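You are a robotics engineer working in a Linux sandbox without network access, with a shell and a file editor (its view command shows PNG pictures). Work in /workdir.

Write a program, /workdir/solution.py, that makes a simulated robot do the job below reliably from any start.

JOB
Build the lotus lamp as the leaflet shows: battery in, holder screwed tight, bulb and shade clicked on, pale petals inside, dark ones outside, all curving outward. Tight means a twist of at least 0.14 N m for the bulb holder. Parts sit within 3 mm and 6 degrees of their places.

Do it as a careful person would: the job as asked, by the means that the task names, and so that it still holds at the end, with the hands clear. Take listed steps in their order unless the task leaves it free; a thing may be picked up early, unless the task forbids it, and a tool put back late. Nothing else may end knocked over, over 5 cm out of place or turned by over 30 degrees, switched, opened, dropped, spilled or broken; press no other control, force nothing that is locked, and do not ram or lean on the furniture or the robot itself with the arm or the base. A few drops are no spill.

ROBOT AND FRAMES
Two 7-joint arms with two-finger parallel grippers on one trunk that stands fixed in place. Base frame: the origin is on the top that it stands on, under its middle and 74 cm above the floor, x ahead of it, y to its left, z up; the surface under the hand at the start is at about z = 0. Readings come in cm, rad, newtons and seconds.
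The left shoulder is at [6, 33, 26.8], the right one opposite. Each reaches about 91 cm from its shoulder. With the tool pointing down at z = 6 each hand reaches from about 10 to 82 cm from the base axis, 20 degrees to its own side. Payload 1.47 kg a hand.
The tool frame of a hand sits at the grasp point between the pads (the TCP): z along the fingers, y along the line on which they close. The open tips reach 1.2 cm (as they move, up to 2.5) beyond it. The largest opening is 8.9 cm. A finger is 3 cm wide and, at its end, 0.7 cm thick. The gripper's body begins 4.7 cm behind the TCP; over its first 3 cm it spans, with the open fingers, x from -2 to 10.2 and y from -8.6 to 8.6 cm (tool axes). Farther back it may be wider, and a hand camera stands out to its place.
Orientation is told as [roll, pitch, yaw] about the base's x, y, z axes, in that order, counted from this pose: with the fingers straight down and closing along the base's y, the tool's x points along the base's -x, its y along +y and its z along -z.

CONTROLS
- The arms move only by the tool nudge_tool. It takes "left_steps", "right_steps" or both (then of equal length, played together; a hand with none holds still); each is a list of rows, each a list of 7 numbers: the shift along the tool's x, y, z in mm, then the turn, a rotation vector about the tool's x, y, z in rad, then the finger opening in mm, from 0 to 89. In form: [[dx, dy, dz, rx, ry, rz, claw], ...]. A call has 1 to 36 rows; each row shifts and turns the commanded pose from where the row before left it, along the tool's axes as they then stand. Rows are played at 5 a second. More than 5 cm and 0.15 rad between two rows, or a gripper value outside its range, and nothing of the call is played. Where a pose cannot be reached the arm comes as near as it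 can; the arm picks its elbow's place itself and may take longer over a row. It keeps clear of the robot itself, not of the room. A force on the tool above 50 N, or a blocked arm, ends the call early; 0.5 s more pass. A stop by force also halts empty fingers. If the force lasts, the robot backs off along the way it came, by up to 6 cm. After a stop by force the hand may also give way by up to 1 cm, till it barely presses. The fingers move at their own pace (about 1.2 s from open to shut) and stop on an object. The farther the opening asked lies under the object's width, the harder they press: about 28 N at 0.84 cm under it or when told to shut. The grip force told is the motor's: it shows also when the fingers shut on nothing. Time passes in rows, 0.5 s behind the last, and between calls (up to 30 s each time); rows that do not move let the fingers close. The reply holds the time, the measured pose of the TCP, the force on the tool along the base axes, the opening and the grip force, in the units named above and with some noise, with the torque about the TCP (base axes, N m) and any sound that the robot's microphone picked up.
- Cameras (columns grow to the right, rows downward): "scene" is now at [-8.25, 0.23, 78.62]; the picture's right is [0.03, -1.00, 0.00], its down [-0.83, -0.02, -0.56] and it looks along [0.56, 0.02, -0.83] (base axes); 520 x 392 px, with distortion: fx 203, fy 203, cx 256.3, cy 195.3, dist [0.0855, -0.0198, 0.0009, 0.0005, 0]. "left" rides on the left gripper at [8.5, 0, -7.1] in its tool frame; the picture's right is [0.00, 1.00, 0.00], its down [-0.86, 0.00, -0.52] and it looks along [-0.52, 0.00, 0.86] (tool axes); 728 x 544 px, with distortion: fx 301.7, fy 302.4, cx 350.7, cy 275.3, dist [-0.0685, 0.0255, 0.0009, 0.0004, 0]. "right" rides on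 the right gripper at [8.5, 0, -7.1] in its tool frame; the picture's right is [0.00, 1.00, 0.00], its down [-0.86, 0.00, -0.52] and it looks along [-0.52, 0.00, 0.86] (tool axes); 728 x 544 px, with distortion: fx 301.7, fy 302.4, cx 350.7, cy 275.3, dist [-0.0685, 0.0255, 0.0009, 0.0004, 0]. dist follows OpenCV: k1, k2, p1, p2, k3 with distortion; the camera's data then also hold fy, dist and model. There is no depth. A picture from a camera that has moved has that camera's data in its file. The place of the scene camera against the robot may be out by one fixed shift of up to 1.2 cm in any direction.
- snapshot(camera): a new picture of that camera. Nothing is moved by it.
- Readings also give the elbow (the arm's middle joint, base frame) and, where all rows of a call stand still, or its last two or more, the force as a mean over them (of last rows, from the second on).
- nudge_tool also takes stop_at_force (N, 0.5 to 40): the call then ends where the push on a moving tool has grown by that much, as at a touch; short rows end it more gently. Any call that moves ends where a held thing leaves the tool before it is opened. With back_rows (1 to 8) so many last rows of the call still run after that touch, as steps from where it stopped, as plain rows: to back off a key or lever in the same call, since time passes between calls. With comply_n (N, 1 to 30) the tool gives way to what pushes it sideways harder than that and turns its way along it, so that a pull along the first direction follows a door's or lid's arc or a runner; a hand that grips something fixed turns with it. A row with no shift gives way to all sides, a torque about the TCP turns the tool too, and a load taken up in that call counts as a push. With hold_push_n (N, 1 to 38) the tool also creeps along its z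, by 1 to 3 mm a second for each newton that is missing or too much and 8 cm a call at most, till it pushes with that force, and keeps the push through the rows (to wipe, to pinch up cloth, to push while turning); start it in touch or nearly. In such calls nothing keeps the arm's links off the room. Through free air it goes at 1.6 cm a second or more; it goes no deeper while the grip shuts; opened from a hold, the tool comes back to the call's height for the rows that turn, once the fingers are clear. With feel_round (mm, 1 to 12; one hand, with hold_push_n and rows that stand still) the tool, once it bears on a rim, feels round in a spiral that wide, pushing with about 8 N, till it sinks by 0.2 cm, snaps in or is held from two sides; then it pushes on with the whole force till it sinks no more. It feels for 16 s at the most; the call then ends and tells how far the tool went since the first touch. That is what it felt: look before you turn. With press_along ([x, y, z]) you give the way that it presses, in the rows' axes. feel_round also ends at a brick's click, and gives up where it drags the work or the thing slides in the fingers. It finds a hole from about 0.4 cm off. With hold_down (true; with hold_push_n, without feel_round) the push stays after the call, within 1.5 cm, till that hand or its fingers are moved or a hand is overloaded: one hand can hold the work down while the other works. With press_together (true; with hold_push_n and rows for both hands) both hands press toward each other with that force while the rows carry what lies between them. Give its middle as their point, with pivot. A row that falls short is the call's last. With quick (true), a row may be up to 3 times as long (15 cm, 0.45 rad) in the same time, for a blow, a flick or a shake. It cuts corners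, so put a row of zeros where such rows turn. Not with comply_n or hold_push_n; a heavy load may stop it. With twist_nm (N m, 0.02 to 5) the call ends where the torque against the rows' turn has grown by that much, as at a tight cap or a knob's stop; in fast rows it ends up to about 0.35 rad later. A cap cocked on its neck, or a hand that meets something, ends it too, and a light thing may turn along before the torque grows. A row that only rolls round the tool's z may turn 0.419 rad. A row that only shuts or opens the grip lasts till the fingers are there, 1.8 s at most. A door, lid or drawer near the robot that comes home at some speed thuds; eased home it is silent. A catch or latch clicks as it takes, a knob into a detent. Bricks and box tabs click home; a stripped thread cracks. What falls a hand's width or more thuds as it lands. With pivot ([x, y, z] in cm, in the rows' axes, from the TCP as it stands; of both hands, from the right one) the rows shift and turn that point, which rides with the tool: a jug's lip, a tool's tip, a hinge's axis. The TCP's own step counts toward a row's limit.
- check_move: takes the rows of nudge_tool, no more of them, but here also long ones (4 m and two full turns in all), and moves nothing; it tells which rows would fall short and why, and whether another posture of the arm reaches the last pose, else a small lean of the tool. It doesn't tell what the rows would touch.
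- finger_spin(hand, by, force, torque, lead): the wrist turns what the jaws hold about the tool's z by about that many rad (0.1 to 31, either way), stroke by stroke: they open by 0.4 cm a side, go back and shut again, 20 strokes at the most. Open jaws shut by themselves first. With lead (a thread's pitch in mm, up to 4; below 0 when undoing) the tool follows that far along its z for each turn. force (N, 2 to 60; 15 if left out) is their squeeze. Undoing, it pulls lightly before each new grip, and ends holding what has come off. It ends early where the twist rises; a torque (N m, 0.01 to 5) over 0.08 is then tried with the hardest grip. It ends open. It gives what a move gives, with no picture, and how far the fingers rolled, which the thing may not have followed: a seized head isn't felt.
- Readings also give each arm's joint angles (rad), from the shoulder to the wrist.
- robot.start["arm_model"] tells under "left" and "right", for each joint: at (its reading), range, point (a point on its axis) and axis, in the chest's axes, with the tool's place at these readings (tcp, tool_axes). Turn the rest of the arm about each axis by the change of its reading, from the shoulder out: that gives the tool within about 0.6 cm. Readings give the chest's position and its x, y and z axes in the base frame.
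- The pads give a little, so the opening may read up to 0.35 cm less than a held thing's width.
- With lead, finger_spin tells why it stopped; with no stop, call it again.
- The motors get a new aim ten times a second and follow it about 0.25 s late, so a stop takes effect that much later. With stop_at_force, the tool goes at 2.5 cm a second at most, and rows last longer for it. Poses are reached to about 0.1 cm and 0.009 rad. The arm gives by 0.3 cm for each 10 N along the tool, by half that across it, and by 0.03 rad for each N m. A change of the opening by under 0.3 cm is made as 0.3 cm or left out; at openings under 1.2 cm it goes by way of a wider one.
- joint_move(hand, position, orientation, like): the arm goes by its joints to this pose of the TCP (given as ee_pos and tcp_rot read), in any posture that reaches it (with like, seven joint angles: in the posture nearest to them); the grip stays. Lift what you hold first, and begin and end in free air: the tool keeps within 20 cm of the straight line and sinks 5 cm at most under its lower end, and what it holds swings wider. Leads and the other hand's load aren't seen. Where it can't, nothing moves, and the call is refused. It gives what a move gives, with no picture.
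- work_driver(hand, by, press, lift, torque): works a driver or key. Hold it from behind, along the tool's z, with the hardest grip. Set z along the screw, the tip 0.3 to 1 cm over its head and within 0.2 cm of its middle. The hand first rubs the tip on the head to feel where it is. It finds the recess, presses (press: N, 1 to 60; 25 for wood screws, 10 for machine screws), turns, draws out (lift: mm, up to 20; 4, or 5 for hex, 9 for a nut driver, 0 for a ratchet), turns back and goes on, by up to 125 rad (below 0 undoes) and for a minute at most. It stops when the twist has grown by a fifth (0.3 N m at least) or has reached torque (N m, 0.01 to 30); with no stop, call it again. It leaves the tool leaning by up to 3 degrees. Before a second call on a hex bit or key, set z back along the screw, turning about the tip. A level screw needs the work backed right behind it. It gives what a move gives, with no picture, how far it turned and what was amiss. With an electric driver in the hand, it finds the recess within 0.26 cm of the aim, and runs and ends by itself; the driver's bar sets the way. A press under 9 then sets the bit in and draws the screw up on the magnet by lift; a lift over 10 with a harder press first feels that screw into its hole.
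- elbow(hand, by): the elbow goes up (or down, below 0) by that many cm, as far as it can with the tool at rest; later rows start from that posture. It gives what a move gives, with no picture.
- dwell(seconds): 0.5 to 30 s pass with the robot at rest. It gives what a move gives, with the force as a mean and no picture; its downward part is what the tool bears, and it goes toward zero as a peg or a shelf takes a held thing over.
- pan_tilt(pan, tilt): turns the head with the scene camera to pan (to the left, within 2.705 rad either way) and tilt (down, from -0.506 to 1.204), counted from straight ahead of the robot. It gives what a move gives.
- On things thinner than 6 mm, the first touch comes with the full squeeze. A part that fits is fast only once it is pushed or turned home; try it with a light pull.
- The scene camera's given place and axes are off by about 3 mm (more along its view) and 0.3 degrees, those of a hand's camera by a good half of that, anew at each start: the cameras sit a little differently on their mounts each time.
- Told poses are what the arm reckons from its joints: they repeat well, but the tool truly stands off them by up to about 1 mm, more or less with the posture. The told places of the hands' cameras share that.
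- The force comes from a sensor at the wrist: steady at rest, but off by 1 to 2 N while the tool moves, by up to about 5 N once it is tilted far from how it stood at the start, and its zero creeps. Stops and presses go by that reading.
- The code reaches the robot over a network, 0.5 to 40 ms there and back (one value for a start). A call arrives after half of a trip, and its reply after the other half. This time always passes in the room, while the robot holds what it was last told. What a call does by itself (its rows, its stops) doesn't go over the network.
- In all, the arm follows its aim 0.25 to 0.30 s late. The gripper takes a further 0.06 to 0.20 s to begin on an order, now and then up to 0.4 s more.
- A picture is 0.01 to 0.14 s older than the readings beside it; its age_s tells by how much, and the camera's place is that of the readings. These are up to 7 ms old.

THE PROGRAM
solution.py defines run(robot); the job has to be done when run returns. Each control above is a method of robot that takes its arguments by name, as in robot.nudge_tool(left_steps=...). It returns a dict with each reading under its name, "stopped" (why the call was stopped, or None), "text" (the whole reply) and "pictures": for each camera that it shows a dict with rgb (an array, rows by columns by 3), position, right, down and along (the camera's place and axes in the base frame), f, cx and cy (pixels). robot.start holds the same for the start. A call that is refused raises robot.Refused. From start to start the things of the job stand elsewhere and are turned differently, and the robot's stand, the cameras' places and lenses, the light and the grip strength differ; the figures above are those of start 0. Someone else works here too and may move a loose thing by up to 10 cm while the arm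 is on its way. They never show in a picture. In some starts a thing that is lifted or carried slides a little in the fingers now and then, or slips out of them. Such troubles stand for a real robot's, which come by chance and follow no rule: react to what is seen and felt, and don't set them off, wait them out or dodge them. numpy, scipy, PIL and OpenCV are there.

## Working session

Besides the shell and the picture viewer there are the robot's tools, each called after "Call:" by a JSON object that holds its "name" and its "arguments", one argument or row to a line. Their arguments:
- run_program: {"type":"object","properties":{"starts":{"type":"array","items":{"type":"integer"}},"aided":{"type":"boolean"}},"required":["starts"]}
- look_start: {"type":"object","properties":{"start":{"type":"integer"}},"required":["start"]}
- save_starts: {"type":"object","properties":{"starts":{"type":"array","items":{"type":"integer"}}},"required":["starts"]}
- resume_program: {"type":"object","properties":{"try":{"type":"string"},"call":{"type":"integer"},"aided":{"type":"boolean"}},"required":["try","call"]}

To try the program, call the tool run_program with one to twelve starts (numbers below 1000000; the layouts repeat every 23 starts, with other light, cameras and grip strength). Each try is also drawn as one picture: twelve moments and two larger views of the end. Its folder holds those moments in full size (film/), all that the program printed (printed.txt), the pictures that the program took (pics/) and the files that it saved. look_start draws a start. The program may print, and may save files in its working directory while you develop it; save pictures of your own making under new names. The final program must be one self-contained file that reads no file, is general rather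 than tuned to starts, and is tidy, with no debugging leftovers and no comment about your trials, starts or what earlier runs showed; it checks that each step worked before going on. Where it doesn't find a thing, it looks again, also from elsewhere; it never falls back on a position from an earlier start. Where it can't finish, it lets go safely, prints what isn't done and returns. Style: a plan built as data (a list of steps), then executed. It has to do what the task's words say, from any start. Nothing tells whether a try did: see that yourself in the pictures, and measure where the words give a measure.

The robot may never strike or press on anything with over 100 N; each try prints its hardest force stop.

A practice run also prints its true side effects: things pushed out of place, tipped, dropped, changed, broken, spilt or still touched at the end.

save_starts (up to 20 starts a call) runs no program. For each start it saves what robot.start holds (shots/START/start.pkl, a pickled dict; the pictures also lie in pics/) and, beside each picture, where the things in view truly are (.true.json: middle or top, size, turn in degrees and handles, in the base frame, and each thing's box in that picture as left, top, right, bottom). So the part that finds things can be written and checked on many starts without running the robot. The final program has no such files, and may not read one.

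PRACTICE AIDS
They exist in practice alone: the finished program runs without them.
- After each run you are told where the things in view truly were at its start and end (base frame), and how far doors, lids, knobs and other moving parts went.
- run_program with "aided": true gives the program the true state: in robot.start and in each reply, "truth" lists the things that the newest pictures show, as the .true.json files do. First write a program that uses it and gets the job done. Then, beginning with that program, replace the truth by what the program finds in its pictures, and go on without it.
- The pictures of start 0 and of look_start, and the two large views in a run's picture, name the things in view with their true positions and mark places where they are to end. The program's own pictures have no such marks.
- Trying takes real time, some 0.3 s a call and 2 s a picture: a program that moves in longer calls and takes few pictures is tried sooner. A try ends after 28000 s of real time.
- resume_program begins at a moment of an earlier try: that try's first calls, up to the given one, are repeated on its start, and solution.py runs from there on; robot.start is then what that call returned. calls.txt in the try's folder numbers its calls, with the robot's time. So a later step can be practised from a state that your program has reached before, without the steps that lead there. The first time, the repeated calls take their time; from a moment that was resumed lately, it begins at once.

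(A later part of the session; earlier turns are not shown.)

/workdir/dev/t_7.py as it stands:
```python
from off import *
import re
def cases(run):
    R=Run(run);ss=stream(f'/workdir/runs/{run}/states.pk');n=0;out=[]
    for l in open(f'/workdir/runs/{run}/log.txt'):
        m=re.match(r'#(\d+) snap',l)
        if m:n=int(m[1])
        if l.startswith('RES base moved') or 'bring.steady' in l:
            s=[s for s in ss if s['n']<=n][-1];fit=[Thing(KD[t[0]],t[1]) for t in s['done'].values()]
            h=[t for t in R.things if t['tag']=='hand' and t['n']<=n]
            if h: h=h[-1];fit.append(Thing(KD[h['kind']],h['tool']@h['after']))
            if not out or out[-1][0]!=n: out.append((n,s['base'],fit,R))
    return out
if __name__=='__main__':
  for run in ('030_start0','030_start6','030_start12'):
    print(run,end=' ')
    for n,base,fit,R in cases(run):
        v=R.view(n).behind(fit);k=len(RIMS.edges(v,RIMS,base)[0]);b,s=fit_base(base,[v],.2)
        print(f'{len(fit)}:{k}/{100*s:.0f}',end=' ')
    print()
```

```bash
cd /workdir; sed -n 228,252p src/10_arms.py; cat dev/log.py dev/devlib.py dev/res.py dev/ed.py
```

```text
                self.swing((self.joints + q) / 2)
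                self.swing(q, pose)
            return
        self.target = pose
        if stopped or apart(self.pose, pose)[0] > 1:
            self.target = self.pose
            raise Trouble(f'the {self.name} arm was stopped on its way: {stopped}')

    def way(self, goal, then=()):
        """Postures to swing through to the goal, none if the straight line will do; None if there is no way.

        The last posture also serves the straight moves that are to follow.
        """
        def serves(q):
            path = self.follow(q, then)
            return path is not None and self.room(path, hand=False, other=False).min() > 0.7

        distance, angle = apart(self.pose, goal)
        if distance < 25 and angle < 1.2:
            path = self.follow(self.joints, [goal])
            if path is not None and self.chain.strain(path[-1]) < 3 and self.clear(path) and serves(path[-1]):
                return []
        (q,), (cost,) = self.postures([goal], other=True)
        cost = cost + 0.4 * np.abs(q - self.joints) @ self.SLOWNESS
        routes = (self.route(q[i]) for i in np.argsort(cost)[:min(5, np.isfinite(cost).sum())] if serves(q[i]))

# ---- logging of the program's own findings (development only)
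import os
SPY = None
def terr(thing, pose=None):
    pose = np.eye(4) if pose is None else pose
    T = pose @ thing.pose; mid = carry(T, thing.kind.shape.middle)
    c = [t for t in SPY.truth or [] if t['name'][:4] == thing.kind.name[:4]]
    if not c: return ''
    t = min(c, key=lambda t: np.linalg.norm(mid - t['centre']))
    return f'err{mid - t["centre"]} dtilt{np.degrees(np.arccos(np.clip(T[2,2],-1,1))) - t.get("tilt", 0):.0f}' + (f' dyaw{(np.degrees(np.arctan2(T[1,0],T[0,0])) - t["yaw"] + 180) % 360 - 180:.0f}' if thing.kind.is_petal else '')
def dump(tag, **k):
    with open('things.pk', 'ab') as f: pickle.dump(dict(k, tag=tag, n=SPY.n), f)
def wrap(cls, name, before=None, after=None):
    f = getattr(cls, name)
    def g(*a, **k):
        if before: before(*a, **k)
        r = f(*a, **k)
        if after: after(r, *a, **k)
        return r
    setattr(cls, name, g)
def rv(T): return np.degrees(unspin(T[:3, :3])).round(0)
def pack(t): return t and (t.kind.name, t.pose, t.support)
def _step(s, st):
    global BUILDER
    BUILDER = s
    print(f'RES ==== {st.title} t{s.body.reply["clock"]} n{SPY.n} cpu{time.process_time():.0f}')
    save_state()
def save_state():
    s = BUILDER; b = s.bench
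    with open('states.pk', 'ab') as f: pickle.dump(dict(n=SPY.n, base=b.base, loose=[pack(t) for t in b.loose], done={k.title: pack(t) for k, t in s.done.items()}, fresh=b.fresh,
        arms={a.name: (a.mount, a.offset, a.target, a.opening, pack(a.held), a.grasp and a.grasp.__dict__) for a in b.arms}), f)
wrap(Builder, 'carry_out', _step)
wrap(Builder, 'bring', lambda *a: (print(f'RES bring n{SPY.n}'), save_state()))
wrap(Builder, 'recover', lambda *a: save_state())
wrap(Builder, 'recover', lambda s, t, a: print(f'RES !!!! {type(t).__name__} {t}'))
wrap(Fetcher, 'pick', lambda s, arm, th, g, path: print(f'RES pick {arm.name} {th.kind.name} {th.middle} w{g.width:.1f}/{g.opening:.1f} at{inverse(g.hold)[:3,3]} tilt{np.arccos(-g.pose[2,2]):.2f} m{g.merit:.2f} end{g.by_end}'))
wrap(Fetcher, 'put_down', lambda s, arm: print('RES put_down'))
wrap(Fetcher, 'hand_over', lambda s, arm: print('RES hand_over'))
wrap(Fetcher, 'show', lambda s, arm, *a: print('RES show', a))
wrap(Arm, 'feel_round', lambda s: print('RES feel_round'))
wrap(Builder, 'take_back', lambda s, *a: print('RES take_back', a[3:]))
wrap(Fetcher, 'upside_down', None, lambda r, *a: print('RES upside_down', r))
wrap(Arm, 'bear', None, lambda r, s, g, *a, **k: print(f'RES   bear {(s.pose - g)[:3, 3]} F{s.force}'))
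def _stocked(r, s, views, centre, span, margin):
    print(f'RES stock {centre} {[sum(t.kind is k for t in s.loose) for k in KINDS]} cpu{time.process_time():.0f} mem{resource.getrusage(0).ru_maxrss//1024}')
    dump('stock', base=s.base, loose=[(t.kind.name, t.pose, t.support) for t in s.loose], views=[v.n for v in views if v], centre=centre, span=span)
    if not os.path.exists('found.pk'): pickle.dump((s.base, [(t.kind.name, t.pose, t.support) for t in s.loose]), open('found.pk', 'wb'))
wrap(Bench, 'take_stock', None, _stocked)
def _located(r, s):
    print('RES base', s.base[:3, 3], rv(s.base), [a.offset for a in s.arms])
    pickle.dump((s.base, {a.name: (a.mount, a.offset) for a in s.arms}), open('cal.pk', 'wb'))
wrap(Bench, 'locate', None, _located)
_fb = Bench.follow_base
def _follow(s, view):
    b = s.base; _fb(s, view); print('RES base moved', (s.base - b)[:3, 3], rv(inverse(b) @ s.base), 'same' * (b is s.base))
Bench.follow_base = _follow
_settle = settle
def settle(thing, views, *a, **k):
    r = _settle(thing, views, *a, **k)
    who = sys._getframe(1).f_code.co_name
    if who not in ('confirm', 'standing_petals', '<listcomp>', '<genexpr>'):
        print(f'RES   {who} s{r.support:.2f} fill{filled(r, views[-1:])[1]:.2f} d{r.middle - thing.middle} r{rv(inverse(thing.pose) @ r.pose)} {terr(r)}')
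        dump(who, kind=thing.kind.name, before=thing.pose, after=r.pose, views=[v.n for v in views])
    return r
_fih = fit_in_hand
def fit_in_hand(thing, views, play):
    r = _fih(thing, views, play); fr = sys._getframe(1); arm = fr.f_locals['self']
    print(f'RES   {fr.f_back.f_code.co_name}.{fr.f_code.co_name} {len(views)}v s{r.support:.2f} foot{(r.pose - thing.pose)[:3,3]} r{rv(r.pose @ inverse(thing.pose))} {terr(r, arm.pose)}')
    dump('hand', kind=thing.kind.name, before=thing.pose, after=r.pose, views=[v.n for v in views], tool=arm.pose, play=play, arm=arm.name)
    return r
wrap(Arm, 'feel', None, lambda r, s, *a, **k: print(f'RES   feel short{r:.2f} F{s.force}'))
wrap(Builder, 'touch', None, lambda r, s, *a, **k: print(f'RES   touch height{r:.2f} snaps{s.body.snaps}'))
wrap(Builder, 'lower', None, lambda r, s, arm, st, seat: print(f'RES   lowered {(inverse(s.bench.base @ seat) @ arm.pose @ arm.held.pose)[:3,3]} F{arm.force} w{arm.width}'))
_sq = Fetcher.squeeze
def _squeeze(arm, kind, width):
    r = _sq(arm, kind, width); print(f'RES   squeeze {r} w{arm.width}/{width:.2f} g{arm.grip_force}'); return r
Fetcher.squeeze = staticmethod(_squeeze)
_run = run
START = int(os.getcwd().split('start')[-1])
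RESUME = None
def load_state(b, run, n):
    f = open(f'/workdir/runs/{run}/states.pk', 'rb')
    while True:
        s = pickle.load(f)
        if s['n'] == n: break
    KD = {k.name: k for k in KINDS}; un = lambda t: t and Thing(KD[t[0]], t[1], t[2]); bench = b.bench
    bench.base, bench.loose, bench.fresh, bench.surveyed = s['base'], [un(t) for t in s['loose']], s['fresh'], True
    b.done = {st: un(s['done'][st.title]) for st in PLAN if st.title in s['done']}; bench.fitted = list(b.done.values())
    for a in bench.arms:
        a.mount, a.offset, a.target, a.opening, held, g = s['arms'][a.name]; a.held, a.grasp = un(held), g and Grasp(**g)
    bench.update(); SPY.n = n
    return b
def run(robot):
    global SPY, PLAN
    SPY = robot = Spy(robot)
    PLAN = subset(PLAN)
    if RESUME:
        init = Builder.__init__
        def loaded(s, r): init(s, r); load_state(s, *RESUME)
        Builder.__init__ = loaded; Bench.locate = lambda s: None
        survey = Bench.survey
        def skip(s): Bench.survey = survey
        Bench.survey = skip
    try: _run(robot)
    except Exception: print('RES EXC', traceback.format_exc())
    print(f'RES end cpu{time.process_time():.0f} mem{resource.getrusage(0).ru_maxrss//1024}')
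    sys.stdout = robot.out
    L = open('log.txt').read().split('\n')
    print(sum('====' in l for l in L), 'steps', sum('!!!!' in l for l in L), 'troubles', 'EXC' * any('RES EXC' in l for l in L), L[-3][:60], L[-2])
def subset(P): return P

# ======== development aids (not part of the final program)
import sys, time, pickle, warnings, traceback, resource
warnings.filterwarnings('ignore')
np.set_printoptions(precision=2, suppress=True, linewidth=170)
class Spy:
    """Logs every call to log.txt."""
    def __init__(s, robot):
        s.r = robot; s.start = robot.start; s.Refused = robot.Refused; s.n = 0; s.truth = None; s.last = robot.start
        s.out = sys.stdout; sys.stdout = open('log.txt', 'w', buffering=1)
    def __getattr__(s, name):
        f = getattr(s.r, name)
        def g(**k):
            s.n += 1
            try: r = f(**k)
            except s.Refused as e:
                print(f'#{s.n} {name} REFUSED {e}', {a: np.round(b, 3).tolist() if isinstance(b, list) else b for a, b in k.items()} if name == 'joint_move' else '', s.last[k['hand'] + '_joint angles'] if 'hand' in k else ''); s.n -= 1; raise
            s.truth = r.get('truth')
            if name == 'snapshot': print(f'#{s.n} snap {k["camera"]} cpu{time.process_time():.0f}'); return r
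            if 'clock' not in r: return r
            hs = [h for h in ('left', 'right') if h + '_steps' in k or k.get('hand') == h]
            opt = {a: b for a, b in k.items() if not a.endswith('_steps') and a not in ('hand', 'position', 'orientation', 'like')}
            extra = [l for l in r['text'].split('\n') if not l.startswith(('left_', 'right_', 'chest', 'head', 'clock', 'left joints', 'right joints', 'truth'))]
            print(f'#{s.n} t{r["clock"]} {name[:5]}', *[f'{h[0].upper()} {r[h+"_ee_pos"]} {r[h+"_tcp_rot"]} F{r[h+"_wrist_force"]} w{r[h+"_gripper_width"]} g{r[h+"_gripper_force"]}' + (f' q{np.round(r[h+"_joint angles"],1)}' if name=='joint_move' else '') for h in hs], opt or '', ' | '.join(extra)[:330])
            s.last = r
            return r
        return g
_look = Arm.look
def _saved_look(self):
    v = _look(self); r = self.body.robot
    meta = {k: x for k, x in v.__dict__.items() if k not in ('rgb', 'free', 'framed')}
    meta.update(n=r.n, cam=self.name, tool=self.pose, width=self.width, truth=r.truth, png=cv2.imencode('.png', v.free)[1])
    v.n = r.n
    with open('views.pk', 'ab') as f: pickle.dump(meta, f)
    return v
Arm.look = _saved_look

# ---- resuming helpers (development only)
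def resumed(robot, run, stock=0, fitted=()):
    global SPY
    SPY = robot = Spy(robot)
    b = Builder(robot); bench = b.bench
    bench.base, cal = pickle.load(open(f'/workdir/runs/{run}/cal.pk', 'rb'))
    for a in bench.arms:
        a.mount, a.offset = cal[a.name]; a.target = a.pose
    KD = {k.name: k for k in KINDS}
    base, loose = pickle.load(open(f'/workdir/runs/{run}/found.pk', 'rb'))
    bench.loose = [Thing(KD[n], p, s) for n, p, s in loose]
    for i in fitted:
        st = PLAN[i]; th = min((t for t in bench.loose if t.kind is st.kind), key=lambda t: t.middle[0]); b.note_fitted(st, th)
    bench.surveyed = True; bench.update()
    return b
def run(robot):
    out = sys.stdout
    try: experiment(robot)
    except Exception: print('RES EXC', traceback.format_exc())
    sys.stdout = out
    print(''.join(l[:200] + '\n' * (len(l) > 200) for l in open('log.txt') if l.startswith('RES X') or 'EXC' in l or 'heard' in l))
def sub(p,a,b):
    p='/workdir/'+p;s=open(p).read();assert s.count(a)==1,(p,a,s.count(a));open(p,'w').write(s.replace(a,b))
def between(p,a,b,new):
    p='/workdir/'+p;s=open(p).read();i=s.index(a);j=s.index(b,i+1) if b else len(s);open(p,'w').write(s[:i]+new+s[j:])
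```

```bash
cd /workdir; cat dev/t_plan.py dev/t_st.py dev/fake.py dev/t_3.py; cat dev/x17.py; nproc; free -g
```

```text
import glob,pickle,sys,time
exec(open('/workdir/dev/off.py').read());exec(open('/workdir/dev/fake.py').read().replace('from off import *','').split("if __name__")[0])
KD={k.name:k for k in KINDS}
def layout(r): 
    b,f=pk(f'/workdir/runs/{r}/found.pk');return b,[Thing(KD[n],T,s) for n,T,s in f]
LB=[]
print_upright=lambda *a:LB.pop() if LB else .1
settle=lambda t,*a,**k:Thing(t.kind,t.pose,.8);fit_in_hand=settle;filled=lambda *a:(1,.9)
Bench.follow_base=lambda s,v:None;Bench.surprising=lambda *a:False;Bench.before=lambda s,v,t:v;View.behind=lambda s,t:s;View.balance=lambda s,b:None
def _stock(s,*a): s.fresh=s.surveyed=True;s.update()
Bench.take_stock=_stock
Arm.holds=property(lambda s:s.held is not None)
def _sq(arm,kind,width): arm.grip(width);return True
Fetcher.squeeze=staticmethod(_sq)
def _spin(s,**k): s.r=dict(s.r,stopped='torque asked');s.t+=80;return s.r
Fake.finger_spin=_spin
_t=Builder.touch
def _touch(s,*a): _t(s,*a);s.body.snaps+=1;return 0
Builder.touch=_touch
_p=Fetcher.pick
def _pick(s,arm,thing,g,path):
    print(f'   pick {arm.name[0]} {thing.kind.name} {thing.middle.round(0)} w{g.width:.1f}/{g.opening:.1f} at {inverse(g.hold)[:3,3].round(1)} tilt {np.arccos(-g.pose[2,2]):.2f} m{g.merit:.2f} t{s.bench.body.robot.t:.0f} cpu{time.process_time():.0f}') if V else 0
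    G.append(g.merit);return _p(s,arm,thing,g,path)
Fetcher.pick=_pick
V='v' in sys.argv
for r in sys.argv[1:]:
    if r=='v':continue
    LB[:]=[-.1,0,0,0];G=[];c0=time.process_time();n=int(r.split('start')[1]);f=Fake(n%23,False);B=Builder(f);B.bench.base,B.bench.loose=layout(r);B.bench.take_stock()
    for st in PLAN:
        if not B.carry_out(st):break
    B.stand_down();print(r,len(B.done),'t',round(f.t),'calls',f.calls,'cpu',round(time.process_time()-c0),'picks',len(G),'worst merits',np.sort(G)[:4])
"""load a logged state into the fake robot"""
src=open('/workdir/dev/t_plan.py').read().split("V='v'")[0]; exec(src); V=True; G=[]
def state(run,n=None,title=None):
    ss=stream(f'/workdir/runs/{run}/states.pk'); s=ss[-1] if n is None else [s for s in ss if s['n']>=n][0]
    f=Fake(int(run.split('start')[1])%23,False);B=Builder(f);b=B.bench;un=lambda t:t and Thing(KD[t[0]],t[1],t[2])
    b.base=s['base'];b.board=s.get('board',stream(f'/workdir/runs/{run}/states.pk')[0]['base']);b.loose=[un(t) for t in s['loose']];B.done={st:un(s['done'][st.title]) for st in PLAN if st.title in s['done']};b.fitted=list(B.done.values());b.surveyed=b.fresh=True;b.update()
    for a in b.arms:
        _,_,T,op,held,g=s['arms'][a.name];q,c=a.postures([T]);f.set(a.name,q[0][c[0].argmin()],T);B.body.reply=f.r;a.target=T
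        a.held,a.grasp=un(held),g and Grasp(**g);a.opening=op;f.r[a.name+'_gripper_width']=op
    return B,next((st for st in PLAN if st not in B.done),None)
def diagnose(B,st):
    b=B.bench
    for t in b.loose:
        if t.kind is st.kind:
            gp=list(grasp_poses(t,b.floor));gs=rank_grasps(t,b.solids(t),b.floor)
            print(t.kind.name,t.middle,'axis',t.pose[:3,2],'low',t.points[:,2].min().round(2),'poses',len(gp),'ranked',len(gs),'second',sum(g.by_end or next(second_grasps(t.kind,g),None) is not None for g in gs),'covers',len(covering(t,b.loose)))
            if gs: print('   merits',np.round([g.merit for g in gs[:5]],2),'reach',[np.isfinite(a.postures([g.pose for g in gs[:60]])[1].min(1)).sum() for a in b.arms])
from off import *
class Fake:
    """kinematics only"""
    class Refused(Exception): pass
    def __init__(s,n,verbose=True):
        s.start=pk(f'/workdir/shots/{n}/start.pkl');s.r=dict(s.start);s.b=Body(s);s.t=0;s.v=verbose;s.cmd={h:a.pose for h,a in s.b.arms.items()};s.calls=0
    def set(s,h,q,T):
        s.r=dict(s.r);s.cmd[h]=T;s.r[h+'_joint angles']=q;s.r[h+'_ee_pos']=T[:3,3];s.r[h+'_tcp_rot']=Rotation.from_matrix(T[:3,:3]@FINGERS_DOWN).as_euler('xyz');s.r['stopped']=None;s.calls+=1
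    def joint_move(s,hand,position,orientation,like):
        q=np.array(like);dt=.9+np.max(abs(q-s.r[hand+'_joint angles'])*[1.4,1.4,1.4,1.4,1,1,1]);s.t+=dt;s.set(hand,q,tool_pose(position,*orientation))
        if s.v:print(f'{s.t:.0f} J',hand[0],np.array(position),q)
        return s.r
    def nudge_tool(s,left_steps=None,right_steps=None,**k):
        h='left' if left_steps else 'right';rows=left_steps or right_steps;T=s.cmd[h];q=np.array(s.r[h+'_joint angles'])[None];ch=s.b.arms[h].chain
        for r in rows:
            T=T@frame(spin(r[3:6]),np.array(r[:3])/10);q,ok=ch.solve(T,q,4,False)
        s.t+=.5+.2*len(rows);s.set(h,q[0],T);s.r[h+'_gripper_width']=rows[-1][6]/10
        if s.v:print(f'{s.t:.0f} n',h[0],T[:3,3],q[0],'' if ok[0] else 'SHORT')
        return s.r
    def snapshot(s,camera):
        p=dict(s.start['pictures'][camera]);C=s.cmd[camera]@CAMERA;p.update(position=C[:3,3],right=C[:3,0],down=C[:3,1],along=C[:3,2]);return {'pictures':{camera:p}}
if __name__=='__main__':
    for n in(0,1):
        f=Fake(n,n==1);body=Body(f);b=Bench(body);b.base=shift(44,-3 if n==0 else 2);b.update();t=time.time();vs=b.survey();print(len(vs),f.t,time.time()-t)
        g=lattice((24,68,12),(-52,52,27),(2,0,1));g[:,1]+=b.base[1,3];print(sum((v.sees(g)&(np.linalg.norm(g-v.place,axis=1)<38)).astype(int) for v in vs).reshape(12,27)[::-1,::-1])
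exec(open('t_st.py').read())
ims=[]
for run,n in (('030_start5',300),('030_start6',948),('030_start8',200)):
    B,st=state(run,n);print(run,st.title);diagnose(B,st)
    R=Run(run);t=[t for t in B.bench.loose if t.kind is st.kind][0]
    vs=[R.view(k) for k in R.m if n-45<k<n+45]
    for v in best_views(vs,t,3): ims.append(show(v,[(t.kind.shape,t.pose)],(120,90),2))
mont(ims,3)
def experiment(robot):
    b = resumed(robot, '030_start8', fitted=(0, 1)); bench = b.bench; L, R = bench.arms
    def rep(t): print('RES X', t, L.pose[:3, 3] - L.offset, L.reading('tcp_rot'), 'F', L.force, L.reading('wrist_torque'), L.joints, L.reading('elbow'), L.width, L.grip_force)
    L.opening = 1.18; rep('start'); print('RES X', robot.start.get('stopped'), robot.start.get('clock'))
    for c in ('scene', 'left'): b.body.robot.snapshot(camera=c)
    R.watch((52, -30, 25), (38, -10, 12))
2
               total        used        free      shared  buff/cache   available
Mem:               3           0           3           0           0           3
Swap:              0           0           0
```

```bash
cd /workdir/dev; cat t_9.py; cat off.py
```

```text
from t_7 import *
import time
for run,ns in (('030_start2',range(0,12,2)),('030_start3',range(2,14,2)),('030_start8',range(3,14,2)),('030_start19',range(3,14,3)),('030_start0',range(0,60,3)),('030_start12',range(1,62,3))):
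    print(run,end=' ');cs=cases(run)
    for i in ns:
        n,base,fit,R=cs[i];v=R.view(n);t=time.time();f=find_base([v.behind(fit[-1:])]);t=time.time()-t
        if f is None: print(len(fit),None,end=' | ');continue
        b,s=fit_base(f,[v.behind(fit)],.2);print(len(fit),np.round((b-base)[:2,3],1),np.degrees(unspin(b[:3,:3])[2]).round(0),f'{s:.2f}',end=' | ')
    print(t)
"""offline helpers: loads src/*.py"""
import glob,pickle,sys,time,json
for _f in sorted(glob.glob('/workdir/src/*.py')): exec(compile(open(_f).read(),_f,'exec'))
from scipy.optimize import least_squares
np.set_printoptions(precision=2,suppress=True,linewidth=180)
def pk(f): return pickle.load(open(f,'rb'))
def vw(f,mount=np.eye(4),cut=328):
    v=View(pk('/workdir/runs/'+f+'.pkl'),mount); v.free[cut:]=0; v.framed=v.free; v.name=f; return v
def dpose(d): return frame(spin(d[3:6]),d[:3])
def show(v,items,half=(90,70),sc=2,c=None):
    if c is None: c=v.project(carry(items[0][1],items[0][0].middle))
    x0,y0=np.clip(np.array(c)-half,0,np.array([728,544])-2*np.array(half)).astype(int)
    im=cv2.resize(v.rgb[y0:y0+2*half[1],x0:x0+2*half[0],::-1],None,fx=sc,fy=sc,interpolation=cv2.INTER_CUBIC)
    for it in items:
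        for u in (outline(v,it[0],it[1])[1]-[x0,y0]+.5)*sc-.5: cv2.circle(im,(int(u[0]*16),int(u[1]*16)),12,it[2] if len(it)>2 else (0,255,0),-1,cv2.LINE_AA,4)
    return im
def mont(ims,cols,out='a'):
    h=max(i.shape[0] for i in ims);w=max(i.shape[1] for i in ims)
    ims=[cv2.copyMakeBorder(i,0,h-i.shape[0],0,w-i.shape[1],0) for i in ims]
    while len(ims)%cols: ims.append(np.zeros_like(ims[0]))
    cv2.imwrite(f'/workdir/v/{out}.png',np.vstack([np.hstack(ims[i:i+cols]) for i in range(0,len(ims),cols)]))
def fit_shape(make,x,sig,groups,iters=(8,6,4,3,2,2,2),psig=(3,3,3,.5,.5,.5)):
    """groups: [(pose,[views])]; returns x, poses"""
    x=np.array(x,float);x0=x.copy();poses=[g[0] for g in groups];n=len(x)
    for reach in iters:
        sh=make(x);obs=[];(ed,shr)=sh.mark_edges;mid=shift(*sh.middle)
        for gi,(g,T) in enumerate(zip(groups,poses)):
            for v in g[1]:
                m,p,nr,mat=outline(v,sh,T)
                if len(m)==0: continue
                m=cKDTree(sh.marks).query(m)[1]
                d,w=find_edges(v,p,nr,mat,reach);obs.append((gi,v,ed[m],shr[m],p+d[:,None]*nr,nr,w))
        def res(y):
            P=make(y[:n]).points;r=[]
            for gi,v,e,s,t,nr,w in obs:
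                T=poses[gi]@mid@dpose(y[n+6*gi:])@inverse(mid);r.append(w*((v.project(carry(T,P[e[:,0]]*(1-s)+P[e[:,1]]*s))-t)*nr).sum(1))
            return np.r_[np.concatenate(r),.3*(y[:n]-x0)/sig,.3*y[n:]/np.tile(psig,len(poses))]
        s=least_squares(res,np.r_[x,np.zeros(6*len(poses))],loss='cauchy',f_scale=reach/4,max_nfev=12);x=s.x[:n]
        poses=[T@mid@dpose(s.x[n+6*i:])@inverse(mid) for i,T in enumerate(poses)]
    print(np.round(x,2).tolist(),'med',np.median(abs(s.fun)))
    return x,poses
def tri(vs,uvs):
    A=np.zeros((3,3));b=np.zeros(3)
    for v,uv in zip(vs,uvs):
        d=v.rays([uv])[0];M=np.eye(3)-np.outer(d,d);A+=M;b+=M@v.place
    return np.linalg.solve(A,b)
def lv(f,w=None,w2=None):
    d=pk(f if f.startswith('/') else '/workdir/runs/'+f+'.pkl');v=View.__new__(View);v.__dict__.update(d);v.tint=np.zeros(3,np.float32) if 'tint' not in d else d['tint']
    if 'hands' not in d:
        v.framed=np.zeros_like(v.free);v.framed[5:495,5:-5]=1;v.hands=[];v.slack=.06;v.add_hand(v.tool,w or 8.9,True)
        if w2: v.add_hand(v.other,w2,False)
    v.name=f;return v
def stream(f):
    out=[]
    with open(f,'rb') as f:
        while True:
            try: out.append(pickle.load(f))
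            except Exception: return out
def metas(run):
    out=stream(f'/workdir/runs/{run}/views.pk')
    fs=sorted(glob.glob(f'/workdir/runs/{run}/pics/*.json'),key=lambda f:int(f.split('/')[-1].split('_')[0]));fs=[f for f in fs if 'true' not in f and '/000_' not in f]
    js=[json.load(open(f))['position'] for f in fs];i=0
    for m in out:
        for j in range(i,len(fs)):
            if m['cam'] in fs[j][-11:] and np.abs(np.subtract(js[j],m['told'][:3,3])).max()<.25: m['file']=fs[j][:-4]+'png';i=j+1;break
    return out
KD={k.name:k for k in KINDS}
class Run:
    def __init__(s,run):
        s.run=glob.glob(f'/workdir/runs/*{run}')[-1].split('/')[-1];s.m={m['n']:m for m in metas(s.run)};s.things=stream(f'/workdir/runs/{s.run}/things.pk')
    def view(s,n): return mkview(s.run,s.m[n])
    def at(s,n,tag=None): return [t for t in s.things if t['n']==n and tag in(None,t['tag'])]
    def pic(s,n,half=(110,90),sc=2,i=-1,k=-1,plain=False):
        t=s.at(n)[i];v=s.view(t['views'][k]);T=t.get('tool',np.eye(4));sh=KD[t['kind']].shape
        im=show(v,[] if plain else [(sh,T@t['after'])],half,sc,v.project(carry(T@t['after'],sh.middle)));cv2.putText(im,f'{s.run[9:]}#{n}',(4,14),0,.5,(255,255,0),1);return im
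def mkview(run,m,off=0):
    v=View.__new__(View);v.shadow=0.;v.__dict__.update(m);v.free=cv2.imdecode(m['png'],0);v.framed=np.zeros_like(v.free);v.framed[5:495,5:-5]=1
    v.rgb=np.ascontiguousarray(cv2.imread(m['file'])[...,::-1]);return v
def survey(run,n=23):
    ms=metas(run)[:n];vs=[mkview(run,m) for m in ms]
    try: base,cal=pk(f'/workdir/runs/{run}/cal.pk')
    except FileNotFoundError: return None,vs,[]
    if run.startswith('021'):
        try: base,cal=pk(f'/workdir/runs/{run}/cal2.pk')
        except FileNotFoundError:
            base[2,3]=0;c={h:calibrate(base,[v for v in vs[:6] if v.cam==h]) for h in('left','right')};base=blend(c['left'][0],c['right'][0],.5)
            cal={h:(m,(base-b)[:3,3]) for h,(b,m) in c.items()};pickle.dump((base,cal),open(f'/workdir/runs/{run}/cal2.pk','wb'));print(cal['left'][1],base[:3,3])
        for v in vs: v.pose=shift(*cal[v.cam][1])@v.told@cal[v.cam][0]
    for v in vs: v.balance(carry(base,BOARD))
    tr={}
    for m in ms:
        for t in m['truth'] or []: tr[(t['name'],round(t['centre'][0]),round(t['centre'][1]))]=t
    out=[]
    for t in tr.values():
        if not any(t['name']==o['name'] and np.linalg.norm(np.subtract(t['centre'],o['centre']))<.3 for o in out): out.append(t)
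    return base,vs,out
RUNS=[f'021_start{s}' for s in(1,4,7,12,13,19)]
```

```bash
cd /workdir/runs; ls | tail -22 | tr '\n' ' '; echo; grep -E "====|base moved" 030_start0/log.txt | cut -c1-70 | awk '/====/{printf "\n%s %s %s %s %s: ", $3,$4,$5,$6,$7} /base moved/{printf "%s ", ($NF=="same")?"SAME":"ok"}'; echo; grep -E "====|base moved" 030_start12/log.txt | cut -c1-70 | awk '/====/{printf "\n%s %s %s %s %s: ", $3,$4,$5,$6,$7} /base moved/{printf "%s ", ($NF=="same")?"SAME":"ok"}'; cat ../dev/t_7.py; cat ../dev/x15.py ../dev/x16.py
```

```text
022_start4 022_start7 023_start12 024_start4 025_start7 026_start4 027_start4 028_start1 029_start1 030_start0 030_start12 030_start19 030_start2 030_start3 030_start5 030_start6 030_start8 031_start6 032_start8 033_start8 034_start8 035_start8 

battery in t59.6 n52 cpu21: ok ok 
holder screwed tight t158.9 n103: ok ok 
bulb clicked on t314.9 n152: ok ok 
shade clicked on t394.5 n207: ok ok 
pale petal in socket 1: ok ok 
pale petal in socket 3: ok ok 
pale petal in socket 5: ok ok 
pale petal in socket 7: ok ok 
pale petal in socket 2: ok ok 
pale petal in socket 4: ok ok 
pale petal in socket 6: ok ok 
pale petal in socket 8: ok ok 
dark petal in socket 1: ok ok 
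dark petal in socket 3: ok ok 
dark petal in socket 5: ok ok 
dark petal in socket 7: ok ok 
dark petal in socket 2: ok SAME 
dark petal in socket 4: ok SAME 
dark petal in socket 6: ok SAME 
dark petal in socket 8: SAME SAME 

battery in t59.0 n54 cpu23: ok ok 
holder screwed tight t147.8 n101: ok ok 
bulb clicked on t267.3 n135: ok ok 
shade clicked on t338.6 n190: ok ok 
pale petal in socket 1: ok ok 
pale petal in socket 3: ok ok 
pale petal in socket 5: ok ok 
pale petal in socket 7: ok ok 
pale petal in socket 2: ok ok 
pale petal in socket 4: ok ok 
pale petal in socket 6: ok ok 
pale petal in socket 8: ok ok 
dark petal in socket 1: ok ok 
dark petal in socket 3: ok ok 
dark petal in socket 5: ok ok 
dark petal in socket 7: ok ok 
dark petal in socket 2: ok SAME 
dark petal in socket 4: ok SAME 
dark petal in socket 6: ok SAME 
dark petal in socket 8: SAME SAME from off import *
import re
def cases(run):
    R=Run(run);ss=stream(f'/workdir/runs/{run}/states.pk');n=0;out=[]
    for l in open(f'/workdir/runs/{run}/log.txt'):
        m=re.match(r'#(\d+) snap',l)
        if m:n=int(m[1])
        if l.startswith('RES base moved') or 'bring.steady' in l:
            s=[s for s in ss if s['n']<=n][-1];fit=[Thing(KD[t[0]],t[1]) for t in s['done'].values()]
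            h=[t for t in R.things if t['tag']=='hand' and t['n']<=n]
            if h: h=h[-1];fit.append(Thing(KD[h['kind']],h['tool']@h['after']))
            if not out or out[-1][0]!=n: out.append((n,s['base'],fit,R))
    return out
if __name__=='__main__':
  for run in ('030_start0','030_start6','030_start12'):
    print(run,end=' ')
    for n,base,fit,R in cases(run):
        v=R.view(n).behind(fit);k=len(RIMS.edges(v,RIMS,base)[0]);b,s=fit_base(base,[v],.2)
        print(f'{len(fit)}:{k}/{100*s:.0f}',end=' ')
    print()
def experiment(robot):
    b = resumed(robot, '022_start1', fitted=(0, 1)); bench = b.bench; L, R = bench.arms
    def rep(t): print('RES X', t, R.pose[:3, 3] - R.offset, R.target[:3, 3] - R.offset, R.force, R.reading('tcp_rot'), R.reading('wrist_torque'))
    R.opening = 1.5
    rep('start')
    for k in range(2):
        R.play([[0, 0, 0, 0, 0, 0, 15]] * 8, comply_n=1.5); R.target = R.pose; rep('comply')
    R.grip(3.15); rep('open')
    for d in ((0,0,2),(0,0,2)):
        R.slide(shift(*d) @ R.target); rep(d)
def experiment(robot):
    start = int(os.getcwd().split('start')[-1])
    b = resumed(robot, f'030_start{start}', fitted=(0,)); bench = b.bench; L, R = bench.arms
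    def rep(t): print('RES X', t, R.pose[:3, 3], R.reading('tcp_rot')[2], 'F', R.force, 'T', np.round(R.reading('wrist_torque'), 3).tolist(), R.width, R.grip_force, R.joints[6])
    if start == 8:
        for k in range(3):
            r = b.body.call('finger_spin', hand='right', by=11, force=15, lead=2)
            print('RES X', r['stopped'], [l for l in r['text'].split('\n') if 'rolled' in l or 'strokes' in l]); rep('spun')
            if r['stopped']: break
    R.target = R.pose; R.opening = R.width
    way = -1 if start in (6, 2) else 1
    R.slide(R.target @ turn(EZ, -0.4 * way)) if start != 2 else None
    rep('open'); R.grip(3.9); rep('grip')
    for k in range(16 if start == 8 else 12):
        R.target = R.target @ turn(EZ, way * 0.03)
        R.play([[0, 0, 0, 0, 0, way * 0.03, 39], [0, 0, 0, 0, 0, 0, 39], [0, 0, 0, 0, 0, 0, 39]]); rep(k)
        if abs(R.reading('wrist_torque')[2]) > 0.4: break
    R.grip(6); rep('open')
    R.slide(R.target @ shift(z=-8), opening=8.9); v = R.look()
    best = max((fit_base(bench.base @ turn(EZ, a), [v], 0.3) for a in np.arange(-0.3, 0.31, 0.05)), key=lambda f: f[1])
    print('RES X base', (best[0] - bench.base)[:3, 3], np.degrees(unspin((inverse(bench.base) @ best[0])[:3, :3])), best[1])
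```

```bash
cd /workdir/runs; for s in 0 2 3 5 6 8 12 19; do echo "== $s"; awk '/==== holder/,/==== bulb/' 030_start$s/log.txt | grep -E " finge |lowered|feel_round|touch h" | cut -c1-420 | sed -E 's/\{[^}]*\}//' | head -6; done
```

```text
== 0
RES feel_round
#138 t221.3 nudge R [43.84, -3.42, 8.91] [-0.005, -0.033, 1.012] F[-0.6, 0.1, 1.0] w4.8 g22.0  the right tool went since the first touch: [-0.14, -0.31, -0.09] | stopped in row 3 (right hand): it sank and bears again, or is held from two sides; the commanded pose is now the measured one
RES   lowered [-0.33 -0.12  0.99] F[-0.6  0.1  1. ] w4.8
#140 t257.7 finge R [44.0, -3.29, 8.53] [-0.019, 0.003, 2.562] F[0.0, 0.3, 0.1] w7.1 g0.1  fingers rolled: 10.996 | strokes: 4
#141 t297.9 finge R [43.92, -3.4, 8.17] [-0.019, 0.005, 2.197] F[-0.1, -0.1, 0.1] w7.1 g0.1  fingers rolled: 6.772 | strokes: 4 | stopped: the twist at the wrist rose to the torque asked for
RES   touch height0.05 snaps0
== 2
RES   lowered [-0.03  0.04  1.02] F[-3.  -1.6  3.3] w4.75
#121 t216.2 finge R [43.98, -2.98, 8.49] [-0.007, 0.0, 2.061] F[0.2, 0.1, 0.4] w7.05 g0.0  fingers rolled: 10.996 | strokes: 4
#122 t266.6 finge R [43.94, -3.0, 8.19] [-0.014, 0.007, -1.635] F[0.3, 0.2, 0.1] w7.07 g0.0  fingers rolled: 7.784 | strokes: 5 | stopped: the twist at the wrist rose to the torque asked for
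RES   touch height0.10 snaps0
== 3
RES feel_round
#122 t191.7 nudge R [43.68, 1.5, 8.72] [0.005, -0.005, 0.459] F[1.6, -0.5, 7.9] w4.76 g23.7  the right tool went since the first touch: [-0.32, -0.52, -0.18]
RES   lowered [-0.53 -0.31  0.89] F[ 1.6 -0.5  7.9] w4.76
#124 t227.2 finge R [43.57, 1.42, 8.28] [-0.011, -0.004, 2.017] F[0.1, 0.0, 0.0] w6.99 g0.2  fingers rolled: 10.996 | strokes: 4
#125 t269.0 finge R [43.67, 1.41, 8.02] [-0.005, -0.005, 1.669] F[-0.3, -0.2, 0.3] w6.99 g0.0  fingers rolled: 6.981 | strokes: 5 | stopped: the twist at the wrist rose to the torque asked for
RES   touch height0.07 snaps0
== 5
RES   lowered [-0.    0.01  0.93] F[ 0.7 -0.9  3.6] w4.72
#122 t222.5 finge R [43.88, -2.95, 8.39] [0.164, -0.002, 2.424] F[0.1, -0.5, 0.0] w7.0 g0.1  fingers rolled: 10.996 | strokes: 5
#123 t265.1 finge R [43.84, -2.97, 8.38] [0.157, 0.073, 1.972] F[-0.3, -0.3, 0.1] w7.16 g0.1  fingers rolled: 7.313 | strokes: 5 | stopped: the twist at the wrist rose to the torque asked for
RES   touch height0.06 snaps0
== 6
RES   lowered [-0.03 -0.03  0.97] F[-2.4 -2.4  6.8] w4.81
#108 t187.4 finge R [44.03, 2.03, 8.51] [0.0, 0.005, 2.059] F[0.2, 0.1, -0.1] w7.12 g0.0  fingers rolled: 10.996 | strokes: 4
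#109 t227.7 finge R [44.02, 1.92, 8.2] [0.021, 0.005, 1.607] F[0.0, -0.1, 0.3] w7.09 g0.0  fingers rolled: 6.964 | strokes: 5 | stopped: the twist at the wrist rose to the torque asked for
RES   touch height0.05 snaps0
== 8
RES   lowered [0.06 0.03 0.96] F[-2.7 -2.   6.8] w4.73
#109 t183.0 finge R [44.01, 1.91, 8.35] [0.01, 0.002, 1.279] F[-0.4, -0.1, -0.1] w7.03 g0.0  fingers rolled: 10.996 | strokes: 4
#110 t232.0 finge R [43.86, 1.99, 8.07] [-0.007, -0.007, -2.414] F[-0.8, 0.1, -0.2] w7.03 g0.0  fingers rolled: 7.47 | strokes: 5 | stopped: the twist at the wrist rose to the torque asked for
RES   touch height0.02 snaps0
== 12
RES   lowered [-0.04 -0.01  0.97] F[-2.1 -2.9  6.7] w4.75
#123 t210.2 finge R [44.02, 2.02, 8.34] [0.003, 0.003, 2.061] F[0.0, -0.5, 0.0] w7.09 g0.0  fingers rolled: 10.996 | strokes: 4
#124 t251.4 finge R [44.05, 2.01, 8.11] [0.002, 0.009, 1.569] F[0.0, -0.4, 0.0] w7.09 g0.0  fingers rolled: 6.999 | strokes: 5 | stopped: the twist at the wrist rose to the torque asked for
RES   touch height0.08 snaps0
== 19
RES   lowered [-0.04  0.02  1.01] F[-2.8 -0.4  3.1] w4.75
#156 t259.5 finge R [43.97, -3.0, 8.62] [0.005, 0.005, 1.559] F[0.2, 0.3, -0.3] w7.08 g0.1  fingers rolled: 10.996 | strokes: 4
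#157 t309.7 finge R [43.94, -2.97, 8.3] [0.0, -0.005, -2.127] F[0.6, 0.4, -0.1] w7.08 g0.0  fingers rolled: 7.714 | strokes: 5 | stopped: the twist at the wrist rose to the torque asked for
RES   touch height-0.01 snaps0
```

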